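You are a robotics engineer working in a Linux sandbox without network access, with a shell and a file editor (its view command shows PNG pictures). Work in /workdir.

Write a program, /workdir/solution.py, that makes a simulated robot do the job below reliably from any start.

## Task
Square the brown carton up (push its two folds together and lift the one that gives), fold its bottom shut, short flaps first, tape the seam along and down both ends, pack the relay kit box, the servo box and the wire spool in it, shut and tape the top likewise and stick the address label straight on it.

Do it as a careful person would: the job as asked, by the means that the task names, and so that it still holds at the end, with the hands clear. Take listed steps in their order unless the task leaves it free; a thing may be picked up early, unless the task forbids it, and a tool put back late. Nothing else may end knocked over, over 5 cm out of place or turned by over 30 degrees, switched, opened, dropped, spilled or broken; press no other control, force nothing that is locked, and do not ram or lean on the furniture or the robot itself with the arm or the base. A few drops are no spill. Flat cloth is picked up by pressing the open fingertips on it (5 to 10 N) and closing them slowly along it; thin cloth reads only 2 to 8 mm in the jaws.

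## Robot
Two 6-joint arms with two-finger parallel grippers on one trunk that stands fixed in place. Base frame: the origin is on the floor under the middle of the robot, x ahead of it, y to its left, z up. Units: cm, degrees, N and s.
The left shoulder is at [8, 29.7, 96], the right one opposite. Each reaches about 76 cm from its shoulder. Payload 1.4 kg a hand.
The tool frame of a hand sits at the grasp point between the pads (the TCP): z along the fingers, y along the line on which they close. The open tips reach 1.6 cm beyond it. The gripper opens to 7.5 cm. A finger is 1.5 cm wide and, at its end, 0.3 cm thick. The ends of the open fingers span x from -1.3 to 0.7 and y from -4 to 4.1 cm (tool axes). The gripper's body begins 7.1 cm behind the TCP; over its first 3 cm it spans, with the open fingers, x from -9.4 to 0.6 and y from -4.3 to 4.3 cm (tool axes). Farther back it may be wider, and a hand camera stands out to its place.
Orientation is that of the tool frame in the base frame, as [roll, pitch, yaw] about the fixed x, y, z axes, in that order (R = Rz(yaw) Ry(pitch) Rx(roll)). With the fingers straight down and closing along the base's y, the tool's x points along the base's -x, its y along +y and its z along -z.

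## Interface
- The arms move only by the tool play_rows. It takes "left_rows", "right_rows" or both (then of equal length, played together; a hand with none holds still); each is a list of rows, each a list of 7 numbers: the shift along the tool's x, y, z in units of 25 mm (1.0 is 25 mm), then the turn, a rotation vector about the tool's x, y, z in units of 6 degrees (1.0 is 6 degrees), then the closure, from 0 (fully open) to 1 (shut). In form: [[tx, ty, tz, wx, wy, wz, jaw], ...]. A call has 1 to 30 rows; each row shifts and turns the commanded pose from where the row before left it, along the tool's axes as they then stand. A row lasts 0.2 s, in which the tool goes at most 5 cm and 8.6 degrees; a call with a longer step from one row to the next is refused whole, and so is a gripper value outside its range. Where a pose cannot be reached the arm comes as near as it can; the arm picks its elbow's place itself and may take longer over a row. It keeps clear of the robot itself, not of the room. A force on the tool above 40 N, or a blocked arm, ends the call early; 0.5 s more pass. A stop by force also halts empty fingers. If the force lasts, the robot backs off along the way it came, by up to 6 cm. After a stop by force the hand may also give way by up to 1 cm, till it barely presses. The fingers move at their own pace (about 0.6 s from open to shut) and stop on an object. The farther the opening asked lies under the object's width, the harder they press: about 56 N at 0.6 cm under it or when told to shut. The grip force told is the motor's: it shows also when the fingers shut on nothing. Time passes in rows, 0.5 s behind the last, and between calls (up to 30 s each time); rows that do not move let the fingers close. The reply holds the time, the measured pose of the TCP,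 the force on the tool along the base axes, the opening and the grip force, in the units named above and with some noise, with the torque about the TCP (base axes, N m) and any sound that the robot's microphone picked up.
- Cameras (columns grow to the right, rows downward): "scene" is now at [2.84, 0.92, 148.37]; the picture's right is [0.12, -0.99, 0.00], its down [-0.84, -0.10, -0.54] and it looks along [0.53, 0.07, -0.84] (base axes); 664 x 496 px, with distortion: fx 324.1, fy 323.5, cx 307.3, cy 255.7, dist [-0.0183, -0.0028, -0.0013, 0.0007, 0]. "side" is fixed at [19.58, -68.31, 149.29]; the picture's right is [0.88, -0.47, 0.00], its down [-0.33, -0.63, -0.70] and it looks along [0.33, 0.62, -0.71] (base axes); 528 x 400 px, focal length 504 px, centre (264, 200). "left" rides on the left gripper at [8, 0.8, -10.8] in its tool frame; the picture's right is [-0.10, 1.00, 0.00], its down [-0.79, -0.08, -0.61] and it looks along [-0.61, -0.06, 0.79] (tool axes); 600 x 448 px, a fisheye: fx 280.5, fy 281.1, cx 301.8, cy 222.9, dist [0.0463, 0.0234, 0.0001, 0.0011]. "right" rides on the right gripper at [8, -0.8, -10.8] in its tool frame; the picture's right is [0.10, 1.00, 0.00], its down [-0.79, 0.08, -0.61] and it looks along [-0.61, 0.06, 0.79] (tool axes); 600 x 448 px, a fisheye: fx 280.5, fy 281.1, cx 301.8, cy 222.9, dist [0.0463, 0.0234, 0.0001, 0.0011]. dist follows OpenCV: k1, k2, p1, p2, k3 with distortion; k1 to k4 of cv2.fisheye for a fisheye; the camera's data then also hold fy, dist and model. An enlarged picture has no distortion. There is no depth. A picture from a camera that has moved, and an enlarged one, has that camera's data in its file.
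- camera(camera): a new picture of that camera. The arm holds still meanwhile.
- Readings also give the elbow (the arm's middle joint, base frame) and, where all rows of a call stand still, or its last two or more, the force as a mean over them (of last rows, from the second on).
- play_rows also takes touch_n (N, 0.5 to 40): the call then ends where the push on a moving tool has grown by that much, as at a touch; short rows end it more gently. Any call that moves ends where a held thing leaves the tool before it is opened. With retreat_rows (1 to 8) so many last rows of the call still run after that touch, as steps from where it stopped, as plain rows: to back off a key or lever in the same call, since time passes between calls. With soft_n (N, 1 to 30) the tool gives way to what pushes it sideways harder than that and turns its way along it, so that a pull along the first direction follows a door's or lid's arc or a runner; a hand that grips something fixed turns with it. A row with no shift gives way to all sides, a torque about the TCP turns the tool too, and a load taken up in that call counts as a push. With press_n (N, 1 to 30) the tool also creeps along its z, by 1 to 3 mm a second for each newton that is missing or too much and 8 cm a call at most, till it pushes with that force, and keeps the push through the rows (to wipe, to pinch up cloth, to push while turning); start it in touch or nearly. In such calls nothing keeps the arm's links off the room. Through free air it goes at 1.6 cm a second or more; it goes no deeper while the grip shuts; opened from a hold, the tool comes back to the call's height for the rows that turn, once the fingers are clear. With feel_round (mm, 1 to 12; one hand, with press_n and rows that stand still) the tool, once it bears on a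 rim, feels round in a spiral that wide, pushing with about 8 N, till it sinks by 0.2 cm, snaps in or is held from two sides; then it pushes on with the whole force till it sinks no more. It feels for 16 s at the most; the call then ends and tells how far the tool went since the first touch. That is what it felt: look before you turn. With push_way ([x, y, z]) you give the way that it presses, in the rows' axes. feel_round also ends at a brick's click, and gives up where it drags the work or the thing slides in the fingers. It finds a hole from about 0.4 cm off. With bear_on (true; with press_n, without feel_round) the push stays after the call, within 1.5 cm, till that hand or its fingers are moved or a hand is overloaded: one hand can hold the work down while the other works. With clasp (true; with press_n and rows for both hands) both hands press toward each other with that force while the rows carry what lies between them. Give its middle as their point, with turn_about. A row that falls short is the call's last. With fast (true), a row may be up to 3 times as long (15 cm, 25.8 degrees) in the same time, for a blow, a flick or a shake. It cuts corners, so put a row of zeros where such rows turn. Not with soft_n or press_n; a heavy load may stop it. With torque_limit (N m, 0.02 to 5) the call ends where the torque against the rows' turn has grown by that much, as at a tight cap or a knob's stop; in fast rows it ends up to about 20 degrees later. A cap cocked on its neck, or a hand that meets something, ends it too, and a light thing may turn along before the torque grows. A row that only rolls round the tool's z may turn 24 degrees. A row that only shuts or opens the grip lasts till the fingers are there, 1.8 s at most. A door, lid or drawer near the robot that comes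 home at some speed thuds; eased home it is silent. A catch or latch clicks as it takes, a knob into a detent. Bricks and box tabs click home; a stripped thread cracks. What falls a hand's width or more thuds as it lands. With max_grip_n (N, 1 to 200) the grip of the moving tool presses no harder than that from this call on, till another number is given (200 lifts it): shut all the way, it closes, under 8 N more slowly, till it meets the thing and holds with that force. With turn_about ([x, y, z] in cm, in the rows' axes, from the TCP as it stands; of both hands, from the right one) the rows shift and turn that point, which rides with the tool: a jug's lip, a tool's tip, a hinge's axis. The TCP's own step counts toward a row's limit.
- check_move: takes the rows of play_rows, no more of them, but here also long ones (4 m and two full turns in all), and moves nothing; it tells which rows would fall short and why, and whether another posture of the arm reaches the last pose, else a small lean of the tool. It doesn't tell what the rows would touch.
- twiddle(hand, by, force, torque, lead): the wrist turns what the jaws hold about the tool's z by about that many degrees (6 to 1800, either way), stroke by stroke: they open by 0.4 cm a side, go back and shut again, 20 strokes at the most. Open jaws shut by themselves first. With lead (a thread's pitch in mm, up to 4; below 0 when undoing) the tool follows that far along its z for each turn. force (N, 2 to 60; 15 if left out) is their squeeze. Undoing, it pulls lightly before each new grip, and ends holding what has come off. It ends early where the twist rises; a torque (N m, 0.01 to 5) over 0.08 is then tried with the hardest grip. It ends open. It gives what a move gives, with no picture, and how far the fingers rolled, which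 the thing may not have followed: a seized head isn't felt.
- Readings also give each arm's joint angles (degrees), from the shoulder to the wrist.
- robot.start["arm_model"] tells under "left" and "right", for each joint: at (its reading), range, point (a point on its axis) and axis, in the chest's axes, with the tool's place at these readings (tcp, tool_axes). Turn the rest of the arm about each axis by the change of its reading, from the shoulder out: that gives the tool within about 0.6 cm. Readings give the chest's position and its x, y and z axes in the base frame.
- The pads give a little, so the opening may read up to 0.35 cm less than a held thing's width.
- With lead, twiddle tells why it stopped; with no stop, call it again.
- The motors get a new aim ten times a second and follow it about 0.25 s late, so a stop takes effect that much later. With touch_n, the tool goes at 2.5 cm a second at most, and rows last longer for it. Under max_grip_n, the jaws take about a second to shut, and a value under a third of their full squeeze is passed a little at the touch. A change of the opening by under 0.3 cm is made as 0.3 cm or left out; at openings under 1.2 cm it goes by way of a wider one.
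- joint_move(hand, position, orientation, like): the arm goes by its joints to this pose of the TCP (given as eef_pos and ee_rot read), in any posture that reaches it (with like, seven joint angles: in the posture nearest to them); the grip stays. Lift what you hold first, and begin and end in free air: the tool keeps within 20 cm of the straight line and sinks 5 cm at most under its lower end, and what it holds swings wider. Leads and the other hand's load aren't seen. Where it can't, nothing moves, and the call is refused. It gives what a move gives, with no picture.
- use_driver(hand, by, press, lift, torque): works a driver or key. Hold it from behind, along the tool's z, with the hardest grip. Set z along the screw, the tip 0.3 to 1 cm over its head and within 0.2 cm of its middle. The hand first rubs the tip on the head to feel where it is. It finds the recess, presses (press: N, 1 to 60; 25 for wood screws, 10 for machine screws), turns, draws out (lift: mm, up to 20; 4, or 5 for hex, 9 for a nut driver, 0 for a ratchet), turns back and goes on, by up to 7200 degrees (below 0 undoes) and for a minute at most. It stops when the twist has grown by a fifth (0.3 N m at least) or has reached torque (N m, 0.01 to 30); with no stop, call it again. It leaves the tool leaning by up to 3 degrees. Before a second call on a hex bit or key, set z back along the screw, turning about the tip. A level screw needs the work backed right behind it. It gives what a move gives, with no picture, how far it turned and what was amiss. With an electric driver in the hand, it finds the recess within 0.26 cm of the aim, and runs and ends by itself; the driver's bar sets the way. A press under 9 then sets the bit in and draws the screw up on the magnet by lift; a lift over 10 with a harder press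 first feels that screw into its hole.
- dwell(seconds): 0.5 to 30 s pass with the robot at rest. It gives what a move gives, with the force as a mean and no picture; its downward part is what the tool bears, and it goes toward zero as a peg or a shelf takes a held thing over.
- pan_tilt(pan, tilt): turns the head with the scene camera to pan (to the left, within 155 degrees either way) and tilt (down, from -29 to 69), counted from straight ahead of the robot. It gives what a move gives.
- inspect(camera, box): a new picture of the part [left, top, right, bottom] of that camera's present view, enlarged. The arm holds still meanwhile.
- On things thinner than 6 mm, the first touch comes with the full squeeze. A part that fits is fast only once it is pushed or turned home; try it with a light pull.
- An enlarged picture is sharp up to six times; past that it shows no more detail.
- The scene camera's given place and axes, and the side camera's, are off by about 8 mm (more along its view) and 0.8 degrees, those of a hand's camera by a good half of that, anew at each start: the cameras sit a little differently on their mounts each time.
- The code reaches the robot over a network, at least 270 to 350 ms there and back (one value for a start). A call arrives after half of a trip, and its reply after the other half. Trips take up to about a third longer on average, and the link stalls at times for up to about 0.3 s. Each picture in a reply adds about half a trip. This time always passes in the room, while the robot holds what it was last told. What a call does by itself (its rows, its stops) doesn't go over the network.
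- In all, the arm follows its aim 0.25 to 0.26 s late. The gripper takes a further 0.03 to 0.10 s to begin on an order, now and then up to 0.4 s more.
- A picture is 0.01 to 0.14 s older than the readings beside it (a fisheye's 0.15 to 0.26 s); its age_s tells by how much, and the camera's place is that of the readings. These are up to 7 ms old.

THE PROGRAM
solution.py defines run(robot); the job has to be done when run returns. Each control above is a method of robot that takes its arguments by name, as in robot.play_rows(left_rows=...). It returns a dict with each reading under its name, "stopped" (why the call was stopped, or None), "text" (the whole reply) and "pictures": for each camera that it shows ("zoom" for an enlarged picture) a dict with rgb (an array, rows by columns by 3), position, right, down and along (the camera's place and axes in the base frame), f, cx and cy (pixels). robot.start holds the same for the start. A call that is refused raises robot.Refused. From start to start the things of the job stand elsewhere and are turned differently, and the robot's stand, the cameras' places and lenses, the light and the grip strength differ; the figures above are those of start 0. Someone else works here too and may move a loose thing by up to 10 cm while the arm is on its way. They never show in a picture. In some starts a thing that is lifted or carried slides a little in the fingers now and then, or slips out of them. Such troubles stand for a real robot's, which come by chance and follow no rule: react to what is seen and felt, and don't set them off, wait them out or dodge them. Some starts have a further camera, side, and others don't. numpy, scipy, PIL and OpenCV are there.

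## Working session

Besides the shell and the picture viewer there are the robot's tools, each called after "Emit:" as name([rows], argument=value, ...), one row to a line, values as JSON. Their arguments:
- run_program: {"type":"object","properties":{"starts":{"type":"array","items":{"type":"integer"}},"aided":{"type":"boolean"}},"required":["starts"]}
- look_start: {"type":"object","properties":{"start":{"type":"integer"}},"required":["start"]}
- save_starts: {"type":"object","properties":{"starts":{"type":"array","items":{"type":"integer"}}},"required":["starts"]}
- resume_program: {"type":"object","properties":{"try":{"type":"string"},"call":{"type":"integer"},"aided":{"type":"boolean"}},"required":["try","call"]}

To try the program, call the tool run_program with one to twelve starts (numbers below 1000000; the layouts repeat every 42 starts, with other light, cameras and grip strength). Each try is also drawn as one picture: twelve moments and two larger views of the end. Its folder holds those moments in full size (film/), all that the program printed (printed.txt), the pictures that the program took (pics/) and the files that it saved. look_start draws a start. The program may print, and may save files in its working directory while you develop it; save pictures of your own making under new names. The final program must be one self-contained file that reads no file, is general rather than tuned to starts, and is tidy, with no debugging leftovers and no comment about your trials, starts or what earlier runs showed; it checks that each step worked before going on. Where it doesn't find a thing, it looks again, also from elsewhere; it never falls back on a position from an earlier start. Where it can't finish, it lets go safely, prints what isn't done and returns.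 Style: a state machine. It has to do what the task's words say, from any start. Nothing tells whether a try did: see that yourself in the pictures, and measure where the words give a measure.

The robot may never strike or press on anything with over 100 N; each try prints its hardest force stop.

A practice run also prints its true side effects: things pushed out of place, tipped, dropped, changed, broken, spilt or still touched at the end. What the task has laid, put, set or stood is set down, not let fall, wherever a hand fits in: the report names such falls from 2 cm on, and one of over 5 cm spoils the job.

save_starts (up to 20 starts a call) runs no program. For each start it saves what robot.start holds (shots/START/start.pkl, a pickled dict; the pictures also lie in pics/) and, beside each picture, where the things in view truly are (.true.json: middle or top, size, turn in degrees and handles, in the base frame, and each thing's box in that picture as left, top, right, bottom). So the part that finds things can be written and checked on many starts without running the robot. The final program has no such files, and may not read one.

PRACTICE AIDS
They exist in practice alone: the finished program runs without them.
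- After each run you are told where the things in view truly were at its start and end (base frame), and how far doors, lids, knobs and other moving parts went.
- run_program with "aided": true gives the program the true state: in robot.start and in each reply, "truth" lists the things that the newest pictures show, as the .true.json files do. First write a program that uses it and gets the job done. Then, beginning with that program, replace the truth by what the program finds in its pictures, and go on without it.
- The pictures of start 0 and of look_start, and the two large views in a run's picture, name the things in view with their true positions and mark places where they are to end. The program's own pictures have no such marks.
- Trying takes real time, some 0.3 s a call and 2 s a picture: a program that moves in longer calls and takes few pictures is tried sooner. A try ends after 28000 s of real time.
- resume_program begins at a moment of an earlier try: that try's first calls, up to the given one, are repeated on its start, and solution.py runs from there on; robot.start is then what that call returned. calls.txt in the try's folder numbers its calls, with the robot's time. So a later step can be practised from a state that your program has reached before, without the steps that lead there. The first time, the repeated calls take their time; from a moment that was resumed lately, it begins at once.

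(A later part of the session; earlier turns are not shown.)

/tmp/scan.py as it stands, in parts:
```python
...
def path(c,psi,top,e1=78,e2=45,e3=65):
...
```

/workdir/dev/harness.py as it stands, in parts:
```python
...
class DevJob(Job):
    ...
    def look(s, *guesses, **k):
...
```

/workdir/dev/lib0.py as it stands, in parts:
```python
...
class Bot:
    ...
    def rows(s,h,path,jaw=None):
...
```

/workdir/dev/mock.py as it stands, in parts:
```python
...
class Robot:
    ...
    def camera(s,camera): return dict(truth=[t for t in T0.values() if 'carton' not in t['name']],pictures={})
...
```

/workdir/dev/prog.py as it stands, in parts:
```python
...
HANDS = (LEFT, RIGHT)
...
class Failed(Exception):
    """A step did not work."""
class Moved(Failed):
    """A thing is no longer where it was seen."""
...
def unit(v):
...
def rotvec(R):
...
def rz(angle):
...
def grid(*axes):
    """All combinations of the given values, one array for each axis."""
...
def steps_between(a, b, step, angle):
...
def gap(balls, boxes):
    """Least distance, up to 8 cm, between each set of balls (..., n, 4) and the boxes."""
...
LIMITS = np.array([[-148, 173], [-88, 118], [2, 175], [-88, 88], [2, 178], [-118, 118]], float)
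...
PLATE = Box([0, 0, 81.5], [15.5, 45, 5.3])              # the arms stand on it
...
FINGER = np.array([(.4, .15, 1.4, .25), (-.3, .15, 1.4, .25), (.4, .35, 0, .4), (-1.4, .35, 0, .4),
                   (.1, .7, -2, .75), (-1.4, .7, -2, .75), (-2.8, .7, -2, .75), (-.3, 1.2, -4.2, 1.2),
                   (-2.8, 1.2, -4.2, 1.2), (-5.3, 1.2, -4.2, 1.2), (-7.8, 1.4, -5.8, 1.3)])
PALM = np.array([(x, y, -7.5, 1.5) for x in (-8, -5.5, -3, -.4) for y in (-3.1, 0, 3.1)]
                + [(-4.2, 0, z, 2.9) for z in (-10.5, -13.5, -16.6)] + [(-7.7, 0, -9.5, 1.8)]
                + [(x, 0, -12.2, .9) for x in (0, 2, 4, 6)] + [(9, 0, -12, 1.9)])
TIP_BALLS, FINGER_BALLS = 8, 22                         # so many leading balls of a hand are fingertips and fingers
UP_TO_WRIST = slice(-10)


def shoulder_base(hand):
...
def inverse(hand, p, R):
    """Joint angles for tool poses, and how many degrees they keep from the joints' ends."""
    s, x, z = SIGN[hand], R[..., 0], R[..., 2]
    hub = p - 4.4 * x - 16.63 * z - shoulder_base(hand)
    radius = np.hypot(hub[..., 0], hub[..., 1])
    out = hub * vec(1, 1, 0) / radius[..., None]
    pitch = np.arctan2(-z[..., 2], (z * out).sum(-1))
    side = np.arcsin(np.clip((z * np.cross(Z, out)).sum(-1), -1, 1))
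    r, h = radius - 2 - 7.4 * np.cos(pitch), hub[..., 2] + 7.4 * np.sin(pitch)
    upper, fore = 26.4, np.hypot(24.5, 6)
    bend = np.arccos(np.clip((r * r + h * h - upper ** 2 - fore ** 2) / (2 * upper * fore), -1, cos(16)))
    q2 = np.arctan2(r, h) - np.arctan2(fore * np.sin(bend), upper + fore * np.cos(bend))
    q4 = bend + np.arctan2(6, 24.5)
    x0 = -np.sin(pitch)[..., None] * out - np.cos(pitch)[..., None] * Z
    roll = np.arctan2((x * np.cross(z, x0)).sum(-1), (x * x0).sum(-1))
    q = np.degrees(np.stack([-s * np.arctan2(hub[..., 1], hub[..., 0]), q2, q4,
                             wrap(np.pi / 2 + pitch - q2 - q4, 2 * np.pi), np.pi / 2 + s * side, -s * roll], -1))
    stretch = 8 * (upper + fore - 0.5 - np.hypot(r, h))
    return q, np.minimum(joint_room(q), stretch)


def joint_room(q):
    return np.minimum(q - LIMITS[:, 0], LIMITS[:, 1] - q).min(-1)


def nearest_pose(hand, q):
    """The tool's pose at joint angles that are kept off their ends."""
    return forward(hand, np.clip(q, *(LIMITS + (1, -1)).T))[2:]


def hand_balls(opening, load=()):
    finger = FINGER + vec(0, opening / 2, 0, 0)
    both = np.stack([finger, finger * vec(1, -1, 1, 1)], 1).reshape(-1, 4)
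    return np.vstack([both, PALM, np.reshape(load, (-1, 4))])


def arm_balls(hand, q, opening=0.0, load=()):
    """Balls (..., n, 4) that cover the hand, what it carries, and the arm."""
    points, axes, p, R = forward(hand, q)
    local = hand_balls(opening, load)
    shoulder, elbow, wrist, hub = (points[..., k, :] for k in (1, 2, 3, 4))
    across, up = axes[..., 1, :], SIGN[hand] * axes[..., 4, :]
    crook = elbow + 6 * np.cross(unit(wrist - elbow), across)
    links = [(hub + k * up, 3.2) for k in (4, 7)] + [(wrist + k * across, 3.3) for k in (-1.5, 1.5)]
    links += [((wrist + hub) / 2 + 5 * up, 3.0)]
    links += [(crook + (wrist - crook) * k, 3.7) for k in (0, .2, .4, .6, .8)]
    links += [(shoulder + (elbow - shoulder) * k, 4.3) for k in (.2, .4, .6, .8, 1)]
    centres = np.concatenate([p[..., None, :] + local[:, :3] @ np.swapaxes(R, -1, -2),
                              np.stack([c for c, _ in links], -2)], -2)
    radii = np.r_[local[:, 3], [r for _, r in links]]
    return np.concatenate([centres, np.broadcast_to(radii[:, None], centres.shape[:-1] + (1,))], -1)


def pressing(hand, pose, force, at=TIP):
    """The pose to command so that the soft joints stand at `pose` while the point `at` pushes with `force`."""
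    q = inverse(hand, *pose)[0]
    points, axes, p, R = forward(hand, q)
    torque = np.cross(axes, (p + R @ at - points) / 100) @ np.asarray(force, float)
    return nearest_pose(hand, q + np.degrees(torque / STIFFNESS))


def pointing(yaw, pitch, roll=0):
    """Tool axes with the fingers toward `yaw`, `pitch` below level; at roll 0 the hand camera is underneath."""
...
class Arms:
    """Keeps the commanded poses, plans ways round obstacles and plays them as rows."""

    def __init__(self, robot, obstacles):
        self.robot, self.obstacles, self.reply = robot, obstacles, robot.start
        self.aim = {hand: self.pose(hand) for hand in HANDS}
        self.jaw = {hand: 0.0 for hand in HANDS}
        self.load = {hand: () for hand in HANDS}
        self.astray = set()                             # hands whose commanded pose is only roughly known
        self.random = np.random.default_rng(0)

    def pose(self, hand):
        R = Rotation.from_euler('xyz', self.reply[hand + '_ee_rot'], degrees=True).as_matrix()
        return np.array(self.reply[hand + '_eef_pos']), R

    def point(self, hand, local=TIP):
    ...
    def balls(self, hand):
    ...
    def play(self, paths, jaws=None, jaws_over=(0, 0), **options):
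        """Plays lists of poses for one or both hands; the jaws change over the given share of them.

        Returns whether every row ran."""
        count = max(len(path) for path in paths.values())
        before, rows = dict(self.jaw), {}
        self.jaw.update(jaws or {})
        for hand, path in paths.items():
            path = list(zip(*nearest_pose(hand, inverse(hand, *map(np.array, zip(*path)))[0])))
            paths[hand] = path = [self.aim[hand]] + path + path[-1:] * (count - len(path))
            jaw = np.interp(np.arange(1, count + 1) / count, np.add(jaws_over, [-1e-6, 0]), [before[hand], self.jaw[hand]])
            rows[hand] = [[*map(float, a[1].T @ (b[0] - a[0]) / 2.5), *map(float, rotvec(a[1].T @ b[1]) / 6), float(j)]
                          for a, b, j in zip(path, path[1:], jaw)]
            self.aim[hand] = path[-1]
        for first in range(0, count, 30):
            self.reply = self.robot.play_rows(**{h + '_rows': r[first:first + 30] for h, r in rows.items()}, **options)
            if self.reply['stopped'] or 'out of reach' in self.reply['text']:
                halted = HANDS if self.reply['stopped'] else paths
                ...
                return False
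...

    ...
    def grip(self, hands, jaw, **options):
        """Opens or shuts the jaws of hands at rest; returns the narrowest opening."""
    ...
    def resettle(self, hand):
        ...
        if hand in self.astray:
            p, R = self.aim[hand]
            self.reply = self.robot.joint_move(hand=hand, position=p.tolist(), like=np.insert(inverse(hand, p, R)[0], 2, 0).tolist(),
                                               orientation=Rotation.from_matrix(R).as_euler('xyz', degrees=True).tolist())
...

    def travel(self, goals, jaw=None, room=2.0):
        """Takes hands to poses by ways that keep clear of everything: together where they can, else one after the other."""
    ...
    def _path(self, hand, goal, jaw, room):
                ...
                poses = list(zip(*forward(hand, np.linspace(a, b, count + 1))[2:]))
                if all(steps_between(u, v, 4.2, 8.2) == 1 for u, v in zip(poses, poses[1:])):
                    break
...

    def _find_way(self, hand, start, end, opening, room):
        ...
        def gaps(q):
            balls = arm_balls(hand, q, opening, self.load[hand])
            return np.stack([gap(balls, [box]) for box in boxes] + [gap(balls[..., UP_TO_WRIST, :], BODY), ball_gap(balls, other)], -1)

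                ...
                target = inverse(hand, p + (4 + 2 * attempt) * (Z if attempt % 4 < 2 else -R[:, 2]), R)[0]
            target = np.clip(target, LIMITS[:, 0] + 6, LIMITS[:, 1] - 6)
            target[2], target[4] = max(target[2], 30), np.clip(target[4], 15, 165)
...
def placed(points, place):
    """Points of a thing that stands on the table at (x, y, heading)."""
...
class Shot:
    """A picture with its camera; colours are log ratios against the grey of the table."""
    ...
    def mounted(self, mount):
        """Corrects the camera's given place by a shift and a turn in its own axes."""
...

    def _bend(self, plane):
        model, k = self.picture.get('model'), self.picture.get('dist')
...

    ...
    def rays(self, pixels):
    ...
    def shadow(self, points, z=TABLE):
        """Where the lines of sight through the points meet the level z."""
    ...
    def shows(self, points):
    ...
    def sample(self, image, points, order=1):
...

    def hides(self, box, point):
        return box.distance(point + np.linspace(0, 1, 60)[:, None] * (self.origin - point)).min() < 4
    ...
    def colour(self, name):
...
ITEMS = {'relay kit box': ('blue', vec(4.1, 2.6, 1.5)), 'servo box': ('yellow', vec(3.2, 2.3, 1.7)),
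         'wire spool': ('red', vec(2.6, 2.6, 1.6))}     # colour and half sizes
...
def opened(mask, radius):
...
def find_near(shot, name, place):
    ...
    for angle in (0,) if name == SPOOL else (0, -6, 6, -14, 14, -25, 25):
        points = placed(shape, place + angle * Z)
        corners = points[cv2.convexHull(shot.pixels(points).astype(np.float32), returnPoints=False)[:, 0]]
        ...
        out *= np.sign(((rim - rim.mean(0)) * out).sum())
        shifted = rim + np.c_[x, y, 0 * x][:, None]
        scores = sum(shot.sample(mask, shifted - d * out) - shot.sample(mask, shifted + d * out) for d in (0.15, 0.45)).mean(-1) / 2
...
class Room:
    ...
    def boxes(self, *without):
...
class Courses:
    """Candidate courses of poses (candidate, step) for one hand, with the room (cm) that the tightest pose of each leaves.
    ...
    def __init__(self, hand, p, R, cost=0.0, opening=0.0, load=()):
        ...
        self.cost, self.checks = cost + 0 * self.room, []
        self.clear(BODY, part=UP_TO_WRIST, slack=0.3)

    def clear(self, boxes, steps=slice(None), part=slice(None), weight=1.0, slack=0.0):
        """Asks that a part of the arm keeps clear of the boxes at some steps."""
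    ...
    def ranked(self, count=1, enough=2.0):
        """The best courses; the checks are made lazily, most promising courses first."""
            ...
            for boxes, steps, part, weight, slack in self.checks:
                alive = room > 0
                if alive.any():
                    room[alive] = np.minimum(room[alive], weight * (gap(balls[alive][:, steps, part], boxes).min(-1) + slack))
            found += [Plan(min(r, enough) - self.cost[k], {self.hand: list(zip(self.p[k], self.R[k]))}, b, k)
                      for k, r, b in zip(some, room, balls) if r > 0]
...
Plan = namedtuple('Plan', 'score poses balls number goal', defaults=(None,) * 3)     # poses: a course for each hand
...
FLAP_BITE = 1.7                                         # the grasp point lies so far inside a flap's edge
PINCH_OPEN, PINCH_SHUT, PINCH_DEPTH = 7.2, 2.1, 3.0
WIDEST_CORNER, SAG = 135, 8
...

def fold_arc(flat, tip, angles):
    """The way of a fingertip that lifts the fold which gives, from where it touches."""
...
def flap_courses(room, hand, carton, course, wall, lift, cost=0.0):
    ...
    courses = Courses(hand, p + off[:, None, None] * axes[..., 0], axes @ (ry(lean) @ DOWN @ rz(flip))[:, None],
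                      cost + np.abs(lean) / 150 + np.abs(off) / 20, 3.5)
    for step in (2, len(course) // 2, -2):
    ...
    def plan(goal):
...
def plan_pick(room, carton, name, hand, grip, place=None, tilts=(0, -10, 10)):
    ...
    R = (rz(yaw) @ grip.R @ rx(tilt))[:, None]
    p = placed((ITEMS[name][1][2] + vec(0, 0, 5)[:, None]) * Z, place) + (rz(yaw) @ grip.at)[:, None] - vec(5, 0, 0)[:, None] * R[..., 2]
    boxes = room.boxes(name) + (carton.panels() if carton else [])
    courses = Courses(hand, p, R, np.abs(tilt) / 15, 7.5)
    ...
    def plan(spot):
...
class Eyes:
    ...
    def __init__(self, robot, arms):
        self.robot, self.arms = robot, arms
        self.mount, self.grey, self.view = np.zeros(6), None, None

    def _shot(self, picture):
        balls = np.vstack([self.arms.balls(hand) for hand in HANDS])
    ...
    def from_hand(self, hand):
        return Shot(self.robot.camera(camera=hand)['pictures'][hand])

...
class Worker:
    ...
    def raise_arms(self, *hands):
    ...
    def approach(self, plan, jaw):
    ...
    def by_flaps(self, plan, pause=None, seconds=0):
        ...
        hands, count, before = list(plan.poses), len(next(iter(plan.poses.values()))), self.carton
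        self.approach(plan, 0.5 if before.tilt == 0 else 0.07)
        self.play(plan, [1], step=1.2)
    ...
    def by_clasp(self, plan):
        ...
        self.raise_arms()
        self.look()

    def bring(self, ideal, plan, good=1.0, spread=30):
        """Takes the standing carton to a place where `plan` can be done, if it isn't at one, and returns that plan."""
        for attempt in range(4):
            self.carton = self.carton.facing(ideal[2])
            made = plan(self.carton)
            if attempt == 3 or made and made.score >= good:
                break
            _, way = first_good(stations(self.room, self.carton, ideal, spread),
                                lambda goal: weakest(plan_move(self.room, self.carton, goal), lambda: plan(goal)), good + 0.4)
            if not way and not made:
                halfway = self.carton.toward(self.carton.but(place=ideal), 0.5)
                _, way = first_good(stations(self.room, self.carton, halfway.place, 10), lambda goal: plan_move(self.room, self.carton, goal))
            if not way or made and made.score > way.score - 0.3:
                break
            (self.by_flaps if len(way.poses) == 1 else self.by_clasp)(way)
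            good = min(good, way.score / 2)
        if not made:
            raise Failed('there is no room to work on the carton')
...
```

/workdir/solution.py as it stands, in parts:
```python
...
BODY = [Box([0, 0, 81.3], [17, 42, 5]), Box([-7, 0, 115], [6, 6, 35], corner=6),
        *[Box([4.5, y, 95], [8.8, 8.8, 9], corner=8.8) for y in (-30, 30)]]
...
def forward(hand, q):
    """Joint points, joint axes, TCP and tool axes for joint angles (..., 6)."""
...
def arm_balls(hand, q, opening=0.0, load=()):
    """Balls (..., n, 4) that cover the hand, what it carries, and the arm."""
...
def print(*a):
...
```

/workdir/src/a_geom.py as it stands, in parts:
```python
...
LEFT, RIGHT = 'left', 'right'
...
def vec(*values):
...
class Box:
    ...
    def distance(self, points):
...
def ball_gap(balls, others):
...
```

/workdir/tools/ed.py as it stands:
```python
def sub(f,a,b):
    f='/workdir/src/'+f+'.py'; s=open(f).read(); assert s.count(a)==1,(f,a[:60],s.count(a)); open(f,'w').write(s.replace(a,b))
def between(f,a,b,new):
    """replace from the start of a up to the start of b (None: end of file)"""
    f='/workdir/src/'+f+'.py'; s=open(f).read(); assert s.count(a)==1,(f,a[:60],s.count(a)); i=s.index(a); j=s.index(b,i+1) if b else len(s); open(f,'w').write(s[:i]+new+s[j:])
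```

```bash
cd /workdir
cat > /tmp/v.py <<'EOF'
import sys; sys.path.insert(0,'/workdir/dev')
from looks import *
for q in ([75,-10,149,32,128,-20],[75,-10,150,27,128,-21],[71,-11,153,11,121,-32],[71,-10,153,9,122,-31]):
    b=arm_balls(RIGHT,vec(*q),7)
    D=np.array([x.distance(b[:,:3])-b[:,3] for x in BODY]); print(q,forward(RIGHT,vec(*q))[2],[(int(d[:-10].argmin())-len(b),round(d[:-10].min(),1)) for d in D], 'fore',D[:,-10:-5].min(1))
    print(forward(RIGHT,vec(*q))[0][1:5].tolist().__repr__()[:0], forward(RIGHT,vec(*q))[0][2:5].ravel(), 'self', ball_gap(b[:-10],b[-5:]))
EOF
python3 /tmp/v.py; grep -h 'robot.s body' runs/06[0-8]*/log.txt | wc -l;  cat src/a_geom.py | sed -n 60,129p; ls runs/053*; grep -n 'check_move' -r runs/053*/solution.py | head
```

```text
[75, -10, 149, 32, 128, -20] [ 21.4 -16.5  87.5] [(-46, -0.8), (-12, 11.0), (-16, 0.0), (-14, 23.8)] fore [21.3 13.4  5.9 34.4]
 [  5.3 -32.5 122.   10.7 -12.6 107.4  11.  -11.5 100.1] self 3.2890069406262237
[75, -10, 150, 27, 128, -21] [ 21.8 -15.4  87.1] [(-46, -0.5), (-12, 11.1), (-16, 0.5), (-14, 23.6)] fore [21.  13.5  5.6 34.5]
 [  5.3 -32.5 122.   10.6 -12.8 107.1  11.  -11.2  99.9] self 4.1419337402995575
[71, -11, 153, 11, 121, -32] [ 23.4 -11.9  86.4] [(-44, -0.8), (-12, 12.5), (-16, 3.8), (-14, 24.5)] fore [20.4 14.8  4.6 35.6]
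 [  5.  -32.9 121.9  11.5 -14.1 106.3  12.6 -11.   99.7] self 8.061014697407149
[71, -10, 153, 9, 122, -31] [ 23.7 -11.6  86.3] [(-44, -0.7), (-12, 12.5), (-16, 3.9), (-14, 24.3)] fore [20.2 14.7  4.6 35.3]
 [  5.2 -32.4 122.   11.5 -14.  106.   12.7 -10.7  99.5] self 8.277246322007827
26
    """Rotations about a coordinate axis (0, 1, 2); the angle may be an array."""
    angle = np.asarray(angle, float)
    R = np.zeros(angle.shape + (3, 3))
    i, j = (axis + 1) % 3, (axis + 2) % 3
    R[..., axis, axis] = 1
    R[..., i, i] = R[..., j, j] = cos(angle)
    R[..., j, i] = sin(angle)
    R[..., i, j] = -sin(angle)
    return R


def rx(angle):
    return rot(0, angle)


def ry(angle):
    return rot(1, angle)


def rz(angle):
    return rot(2, angle)


def grid(*axes):
    """All combinations of the given values, one array for each axis."""
    return [a.ravel().astype(float) for a in np.meshgrid(*axes, indexing='ij')]


def steps_between(a, b, step, angle):
    need = max(np.linalg.norm(b[0] - a[0]) / step, np.linalg.norm(rotvec(a[1].T @ b[1])) / angle)
    return max(1, int(np.ceil(need - 1e-9)))


def between(a, b, count):
    """Poses from just after a up to b."""
    w = rotvec(a[1].T @ b[1])
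    return [(a[0] + (b[0] - a[0]) * k / count, a[1] @ turn(w * k / count)) for k in range(1, count + 1)]


class Box:
    """An oriented box; with `corner` its upright edges are rounded."""

    def __init__(self, centre, half, R=np.eye(3), corner=0.0):
        self.centre, self.half, self.R, self.corner = np.array(centre, float), np.array(half, float), R, corner

    def distance(self, points):
        d = np.abs((points - self.centre) @ self.R) - self.half
        flat = np.hypot(np.maximum(d[..., 0] + self.corner, 0), np.maximum(d[..., 1] + self.corner, 0))
        flat += np.minimum(np.maximum(d[..., 0], d[..., 1]) + self.corner, 0) - self.corner
        return np.hypot(np.maximum(flat, 0), np.maximum(d[..., 2], 0)) + np.minimum(np.maximum(flat, d[..., 2]), 0)


def gap(balls, boxes):
    """Least distance, up to 8 cm, between each set of balls (..., n, 4) and the boxes."""
    least = np.full(balls.shape[:-2], 8.0)
    for box in boxes:
        local = np.abs((balls[..., :3] - box.centre) @ box.R) - box.half
        rough = np.maximum(np.maximum(local[..., 0], local[..., 1]), local[..., 2]) - balls[..., 3]
        near = rough < least[..., None]
        if near.any():
            rough[near] = box.distance(balls[near][:, :3]) - balls[near][:, 3]
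            least = np.minimum(least, rough.min(-1))
    return least


def ball_gap(balls, others):
    d = np.linalg.norm(balls[..., :, None, :3] - others[..., None, :, :3], axis=-1)
    return (d - balls[..., :, None, 3] - others[..., None, :, 3]).min((-1, -2))


runs/053_start11:
calls.txt
film
film.png
pics
printed.txt
probe.pkl
solution.py

runs/053_start53:
calls.txt
film
film.png
pics
printed.txt
probe.pkl
solution.py
runs/053_start11/solution.py:1572:        try: t = robot.check_move(**{hand + '_rows': [row]})['text']
runs/053_start53/solution.py:1572:        try: t = robot.check_move(**{hand + '_rows': [row]})['text']
```

```bash
cd /workdir; cp -r src /tmp/src_before_cal; cat > /tmp/e.py <<'EOF'
from ed import *
# --- kinematics
sub('b_arm','''UP_TO_WRIST = slice(-10)
''','''UP_TO_WRIST = slice(-10)
JOINT_ERRORS = {hand: np.zeros(6) for hand in HANDS}    # true angles less the readings; every run measures them anew
''')
sub('b_arm','''    return q, np.minimum(joint_room(q), stretch)


def joint_room(q):
    return np.minimum(q - LIMITS[:, 0], LIMITS[:, 1] - q).min(-1)


def nearest_pose(hand, q):
    """The tool's pose at joint angles that are kept off their ends."""
    return forward(hand, np.clip(q, *(LIMITS + (1, -1)).T))[2:]


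def hand_balls(opening, load=()):
    finger = FINGER + vec(0, opening / 2, 0, 0)
    both = np.stack([finger, finger * vec(1, -1, 1, 1)], 1).reshape(-1, 4)
    return np.vstack([both, PALM, np.reshape(load, (-1, 4))])

''','''    low, high = joint_ends(hand)
    return q, np.minimum(np.minimum(q - low, high - q).min(-1), stretch)


def joint_ends(hand, margin=0.0):
    return (LIMITS + (margin, -margin)).T + JOINT_ERRORS[hand]


def nearest_pose(hand, q):
    """The tool's pose at joint angles that are kept off their ends."""
    return forward(hand, np.clip(q, *joint_ends(hand, 1)))[2:]


def turned_by(hand, pose, angles):
    """The pose that the tool takes when the joints turn on by some angles."""
    return forward(hand, inverse(hand, *pose)[0] + angles)[2:]

''')
sub('b_arm','''    local = hand_balls(opening, load)
''','''    fingers = np.stack([FINGER, FINGER * vec(1, -1, 1, 1)], 1).reshape(-1, 4)
    local = np.vstack([fingers, PALM, np.reshape(load, (-1, 4))])
    side = np.sign(local[:, 1:2]) * (np.arange(len(local)) < FINGER_BALLS)[:, None] * Y / 2
''')
sub('b_arm','''p[..., None, :] + local[:, :3] @ np.swapaxes(R, -1, -2),''','''p[..., None, :] + (local[:, :3] + np.multiply.outer(opening, side)) @ np.swapaxes(R, -1, -2),''')
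sub('b_arm','''def pressing(''','''def body_gap(hand, q, opening):
    """How far a hand keeps from the robot's body, as the controller reckons it from the readings."""
    return gap(arm_balls(hand, q - JOINT_ERRORS[hand], opening)[..., UP_TO_WRIST, :], BODY)


def pressing(''')
# --- motion
sub('c_motion','''    """Keeps the commanded poses, plans ways round obstacles and plays them as rows."""
''','''    """Keeps the commanded poses, plans ways round obstacles and plays them as rows.

    Its poses are true ones: the errors of the joints are added to readings and taken from commands."""
''')
sub('c_motion','''    def pose(self, hand):
        R = Rotation.from_euler('xyz', self.reply[hand + '_ee_rot'], degrees=True).as_matrix()
        return np.array(self.reply[hand + '_eef_pos']), R
''','''    def reading(self, hand):
        R = Rotation.from_euler('xyz', self.reply[hand + '_ee_rot'], degrees=True).as_matrix()
        return np.array(self.reply[hand + '_eef_pos']), R

    def pose(self, hand):
        return turned_by(hand, self.reading(hand), JOINT_ERRORS[hand])

    def set_errors(self, hand, errors):
        self.aim[hand] = turned_by(hand, self.aim[hand], errors - JOINT_ERRORS[hand])
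        JOINT_ERRORS[hand] = errors
''')
sub('c_motion','''        self.aim = {hand: self.pose(hand) for hand in HANDS}
''','''        JOINT_ERRORS.update(dict.fromkeys(HANDS, np.zeros(6)))
        self.aim = {hand: self.pose(hand) for hand in HANDS}
''')
sub('c_motion','''            rows[hand] = [[*map(float, a[1].T @ (b[0] - a[0]) / 2.5), *map(float, rotvec(a[1].T @ b[1]) / 6), float(j)]
                          for a, b, j in zip(path, path[1:], jaw)]
''','''            told = list(zip(*turned_by(hand, tuple(map(np.array, zip(*path))), -JOINT_ERRORS[hand])))
            rows[hand] = [[*map(float, a[1].T @ (b[0] - a[0]) / 2.5), *map(float, rotvec(a[1].T @ b[1]) / 6), float(j)]
                          for a, b, j in zip(told, told[1:], jaw)]
''')
sub('c_motion','''            p, R = self.aim[hand]
            self.reply = self.robot.joint_move''','''            p, R = turned_by(hand, self.aim[hand], -JOINT_ERRORS[hand])
            self.reply = self.robot.joint_move''')
sub('c_motion','steps_between(u, v, 4.2, 8.2)','steps_between(u, v, 4.2, 7.7)')
sub('c_motion','''            return np.stack([gap(balls, [box]) for box in boxes] + [gap(balls[..., UP_TO_WRIST, :], BODY), ball_gap(balls, other)], -1)''',
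'''            return np.stack([gap(balls, [box]) for box in boxes + [PLATE]] + [body_gap(hand, q, opening), ball_gap(balls, other)], -1)''')
sub('c_motion','np.clip(target, LIMITS[:, 0] + 6, LIMITS[:, 1] - 6)','np.clip(target, *joint_ends(hand, 6))')
sub('g_room','''        self.clear(BODY, part=UP_TO_WRIST, slack=0.3)
''','''        self.clear([PLATE])
''')
sub('g_room','''            found += [Plan(min(r''','''            alive = room > 0
            if alive.any():
                room[alive] = np.minimum(room[alive], 2 * body_gap(self.hand, self.q[some][alive], self.opening).min(-1) + 0.4)
            found += [Plan(min(r''')
# --- pictures
sub('d_shot','''    def _bend(self, plane):''','''    def carried(self, read, true):
        """Corrects the place of a hand's camera, given the hand's pose as it is read and as it truly is."""
        R = true[1] @ read[1].T
        self.origin, self.axes = true[0] + R @ (self.origin - read[0]), self.axes @ R.T
        return self

    def _bend(self, plane):''')
sub('d_shot','''    def hides(self, box, point):''','''    def rim(self, points, count):
        """Points along the outline of a convex shape, and the directions out of it."""
        corners = points[cv2.convexHull(self.shadow(points).astype(np.float32), returnPoints=False)[:, 0]]
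        way = np.r_[0, np.cumsum(np.linalg.norm(np.roll(corners, -1, 0) - corners, axis=1))]
        rim = np.stack([np.interp(np.linspace(0, way[-1], count + 1)[1:], way, np.r_[c, c[0]]) for c in corners.T], -1)
        out = unit(np.cross(np.roll(rim, -1, 0) - np.roll(rim, 1, 0), rim - self.origin))
        return rim, out * np.sign(((rim - rim.mean(0)) * out).sum())

    def hides(self, box, point):''')
between('e_things','''        points = placed(shape, place + angle * Z)''','''        shifted = rim''','''        rim, out = shot.rim(placed(shape, place + angle * Z), 40)
''')
open('/workdir/src/f_calibrate.py','a').write('''def card_edges(shot, flat, reach):
    """Points of the flat carton's outline, their outward directions, and the pixels at which the card truly ends."""
    rim, out = shot.rim(flat.points.reshape(-1, 3), 80)
    steps = np.arange(-reach - 1, reach + 1.01, 0.05)
    lines = rim[:, None] + steps[:, None] * out[:, None]
    card = shot.sample(opened(shot.colour('card'), 1), lines)
    other = shot.sample(~shot.colour('card') & ~shot.colour('dark'), lines) * shot.shows(lines)
    inside, outside = (ndimage.uniform_filter1d(side, 20, axis=1) for side in (card, other))
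    contrast = inside[:, 10:-30] + outside[:, 30:-10]
    found, sharp = contrast.argmax(1) + 20, contrast.max(1) > 1.7
    return rim[sharp], out[sharp], shot.pixels(lines[np.arange(len(rim)), found - 1])[sharp]


def find_joint_errors(hand, views, flat):
    """The errors of an arm's joints and of its camera's mount, from pictures of the flat carton with the poses as read."""

    def corrected(errors):
        return [shot.mounted(errors[6:]).carried(read, turned_by(hand, read, errors[:6])) for shot, read in views]

    def misfit(errors):
        parts = [((shot.origin + shot.rays(pixels) * np.linalg.norm(rim - shot.origin, axis=-1, keepdims=True) - rim) * out).sum(-1)
                 for shot, (rim, out, pixels) in zip(corrected(errors), edges)]
        return np.concatenate(parts + [0.4 * errors / vec(1.5, 1.5, 1.5, 4, 4, 4, 0.4, 0.4, 0.4, 0.5, 0.5, 0.5)])

    errors = np.zeros(12)
    for reach in (6, 3, 1.5):
        edges = [card_edges(shot, flat, reach) for shot in corrected(errors)]
        errors = optimize.least_squares(misfit, errors, loss='soft_l1', f_scale=reach / 6).x
    off = np.abs(misfit(errors)[:-12])
    if (off < 0.5).sum() < max(60, 0.6 * len(off)):
        raise Failed('the %s arm cannot be calibrated' % hand)
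    return errors[:6], errors[6:]


''')
sub('i_eyes','''        self.mount, self.grey, self.view = np.zeros(6), None, None
''','''        self.mount, self.grey, self.view = np.zeros(6), None, None
        self.hand_mounts = dict.fromkeys(HANDS, np.zeros(6))
''')
sub('i_eyes','''        return Shot(self.robot.camera(camera=hand)['pictures'][hand])''','''        shot = Shot(self.robot.camera(camera=hand)['pictures'][hand], self.hand_mounts[hand])
        return shot.carried(self.arms.reading(hand), self.arms.pose(hand))''')
sub('h_plans','''def fold_arc(''','''def plan_sightings(room, flat, hand):
    """Poses, as unlike as can be, from which a hand's camera looks at the flat carton."""
    yaw, pitch, roll, distance = grid(range(-180, 180, 20), (35, 50, 65, 80), range(-180, 180, 30), (17, 25))
    R = pointing(yaw, pitch, roll)
    courses = Courses(hand, (flat.centre - R @ X - distance[:, None] * R[..., 2])[:, None], R[:, None], opening=7.5)
    plans = [plan for plan in courses.clear(room.boxes(), weight=0.4).ranked(len(R)) if plan.score > 1.7]
    q = courses.q[[plan.number for plan in plans], 0] * vec(1, 1, 1, 1, 1.5, 0.7)
    chosen = [np.argmin(q[:, 5])]
    for _ in range(6):
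        chosen.append(np.linalg.norm(q[:, None] - q[chosen], axis=-1).min(-1).argmax())
    return [plans[k].poses[hand][0] for k in sorted(chosen, key=lambda k: q[k, 5])]


def fold_arc(''')
sub('k_job','''        self.look()
        return 'park_gun'
''','''        self.look()
        return 'calibrate'

    def calibrate(self):
        """Measures how far the joints of the next arm stand from their readings."""
        hand, flat, views = next((hand for hand in HANDS if not JOINT_ERRORS[hand].any()), None), self.carton, []
        if hand is None:
            return 'park_gun'
        for pose in plan_sightings(self.room, flat, hand):
            self.arms.travel({hand: pose}, 0, room=4)
            views.append((self.eyes.from_hand(hand), self.arms.reading(hand)))
        self.raise_arms()
        self.look()
        if np.abs(self.carton.points - flat.points).max() > 1:
            raise Moved('the carton has been moved')
        errors, self.eyes.hand_mounts[hand] = find_joint_errors(hand, views, self.carton)
        self.arms.set_errors(hand, errors)
        return 'calibrate'
''')
sub('h_tools','''    p = placed((ITEMS[name][1][2] + vec(0, 0, 5)[:, None]) * Z, place) + (rz(yaw) @ grip.at)[:, None] - vec(5, 0, 0)[:, None] * R[..., 2]
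''','''    p = placed((ITEMS[name][1][2] + vec(0, 0, 5, 0)[:, None]) * Z, place) + (rz(yaw) @ grip.at)[:, None]
    p -= vec(5, 0, 0, 2.5)[:, None] * R[..., 2]
''')
sub('h_plans','''cost + np.abs(lean) / 150 + np.abs(off) / 20, 3.5)''','''cost + np.abs(lean) / 150 + np.abs(off) / 20, np.r_[[FLAP_OPEN[bool(carton.tilt)]] * 2, [0.5] * (len(course) - 3), 3.4])''')
sub('h_plans','''PINCH_OPEN, PINCH_SHUT''','''FLAP_OPEN = 3.75, 6.5                                   # the jaws' opening for a flap of the standing and of the lying carton
PINCH_OPEN, PINCH_SHUT''')
sub('j_worker','self.approach(plan, 0.5 if before.tilt == 0 else 0.07)','self.approach(plan, 1 - FLAP_OPEN[bool(before.tilt)] / 7.5)')
EOF
PYTHONPATH=tools python3 /tmp/e.py; grep -n 'hand_balls\|joint_room\|LIMITS' src/*.py dev/mock2.py dev/harness.py | cut -c1-150; cat dev/mock2.py; cat dev/layouts.py
```

```text
src/b_arm.py:3:LIMITS = np.array([[-148, 173], [-88, 118], [2, 175], [-88, 88], [2, 178], [-118, 118]], float)
src/b_arm.py:70:    return (LIMITS + (margin, -margin)).T + JOINT_ERRORS[hand]
"""kinematic dry run of solution.py (dev build) on layouts: python3 dev/mock2.py STATE s1 s2 ..."""
import sys,os,tempfile,time,types,io,contextlib
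sys.path.insert(0,'/workdir/dev')
import layouts
import numpy as np
M=types.ModuleType('sol'); exec(compile(open('/workdir/solution.py').read(),'/workdir/solution.py','exec'),M.__dict__)
from scipy.spatial.transform import Rotation
class Robot:
    class Refused(Exception): pass
    def __init__(s):
        s.P={h:M.forward(h,M.RAISED)[2:] for h in M.HANDS}; s.j={h:0 for h in M.HANDS}; s.t=0; s.start=s.rep()
    def rep(s,stopped=None):
        r=dict(time_s=s.t,stopped=stopped,text='heard: rip, snap',pictures={})
        for h in M.HANDS:
            r[h+'_eef_pos']=list(s.P[h][0]); r[h+'_ee_rot']=list(Rotation.from_matrix(s.P[h][1]).as_euler('xyz',degrees=True)); r[h+'_grip_width']=max(.3,7.5*(1-s.j[h])); r[h+'_grip_force']=0; r[h+'_force']=[0,0,0]; r[h+'_torque']=[0,0,0]
        return r
    def play_rows(s,**k):
        for h in M.HANDS:
            for w in k.get(h+'_rows',[]):
                assert np.linalg.norm(w[:3])<=2.001 and np.linalg.norm(w[3:6])<=8.6/6 and 0<=w[6]<=1,w
                p,R=s.P[h]; s.P[h]=(p+R@w[:3]*2.5,R@M.turn(np.array(w[3:6])*6)); s.j[h]=w[6]
                m=M.inverse(h,*s.P[h])[1]
                if m<0:
                    s.bad=min(getattr(s,'bad',0),m)
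                    if os.environ.get('WHY'): import traceback; print([(f.name,f.lineno) for f in traceback.extract_stack()[1:-2]],h,M.inverse(h,*s.P[h])[0])
        s.t+=.8+.2*max(len(k.get(h+'_rows',[])) for h in M.HANDS)
        return s.rep()
    def dwell(s,seconds): s.t+=seconds; return s.rep()
class MockJob(M.Job):
    def look(s,expected): s.carton=expected; s.robot.t+=1.5
    def bring(s,*a,**k):
        p=M.Job.bring(s,*a,**k); print(' [%s %.1f]'%(s.carton.place.round(0),p.score),end=''); return p
if os.path.exists('/workdir/dev/mock_extra.py'): exec(open('/workdir/dev/mock_extra.py').read())
for n in map(int,sys.argv[2:]):
    job=MockJob(Robot()); r,flat=layouts.layout(n); job.room.places,job.room.edge=r.places,r.edge; job.carton=M.Carton(flat.place,90,2); job.packer='right' if n==21 else 'left'
    st='park_gun'; print(n,end=''); c0=time.process_time()
    for k in range(60):
        if not st or st==sys.argv[1]: break
        t0=time.process_time(); print(' |',st,end='')
        try: st=getattr(job,st)()
        except M.Failed as e: print(' FAILED',e,end=''); break
        if time.process_time()-t0>6: print(' (%.0fs)'%(time.process_time()-t0),end='')
        if getattr(job.robot,'bad',0): print(' REACH%.0f'%job.robot.bad,end=''); job.robot.bad=0
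    print('  t=%d cpu=%d'%(job.robot.t,time.process_time()-c0),flush=True)
"""rooms for offline planning"""
import sys; sys.path[:0]=['/workdir/dev']
from prog import *
import lay,surv
np.set_printoptions(precision=2,suppress=True,linewidth=170,legacy='1.25')
def real(s):
    import glob,pickle
    for f in sorted(glob.glob('/workdir/runs/*_start*/state4.pkl'))[::-1]:
        if int(f.split('start')[1].split('/')[0])%42!=s: continue
        with open(f,'rb') as fh:
            try: e=[pickle.load(fh) for _ in range(2)][1]
            except EOFError: continue
        if e[8] in ('square_up','park_gun') and e[2][2]==2 and e[6]<16:
            r=Room(); r.__dict__.update(e[3]); return r,Carton(*e[2])
def layout(s):
    if real(s): return real(s)
    T=lay.things(s)
    if s in surv.S: T={**surv.truth(s),**T}
    r=Room()
    for n in ITEMS: r.places[n]=vec(*T[n]['centre'][:2],T[n]['yaw'])
    t=T['address label']; r.places['label']=vec(*t['centre'][:2],t['yaw']+90)
    t=T['brown carton inside']; h=t['yaw']; c=np.array(t['top'])+rz(h)@vec(7.5,4.5,0); flat=Carton(vec(c[0],c[1],h),90,2)
    th={9:40,27:40,21:-42}.get(s,0)
    n=rz(th)@X; d=min((flat.points.reshape(-1,3)@n).min()-2,min(r.places[k][:2]@n[:2] for k in ITEMS)-5); r.edge=vec(*(d*n)[:2],th)
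    t=T.get('red tape gun')
    if t: g=np.array(t['centre'])-rz(t['yaw']+4)@vec(9.5,1.15,0); r.places['gun']=vec(g[0],g[1],t['yaw']+4)
    else:
        g=flat.centre+rz(th)@vec(-4,-32,0); r.places['gun']=vec(g[0],g[1],th+12)
    l=d*n+rz(th)@vec(41,flat.centre@rz(th)@Y-10,0); r.places['leaflet']=vec(l[0],l[1],th)
    y=max((rz(-th)@vec(*p[:2],0))[1] for p in r.places.values())+14; y=max(y,(rz(-th)@vec(15,43,0))[1],(rz(-th)@vec(-15,43,0))[1]); w=rz(th)@vec(40,y,0); r.places['wall']=vec(w[0],w[1],th)
    return r,flat
```

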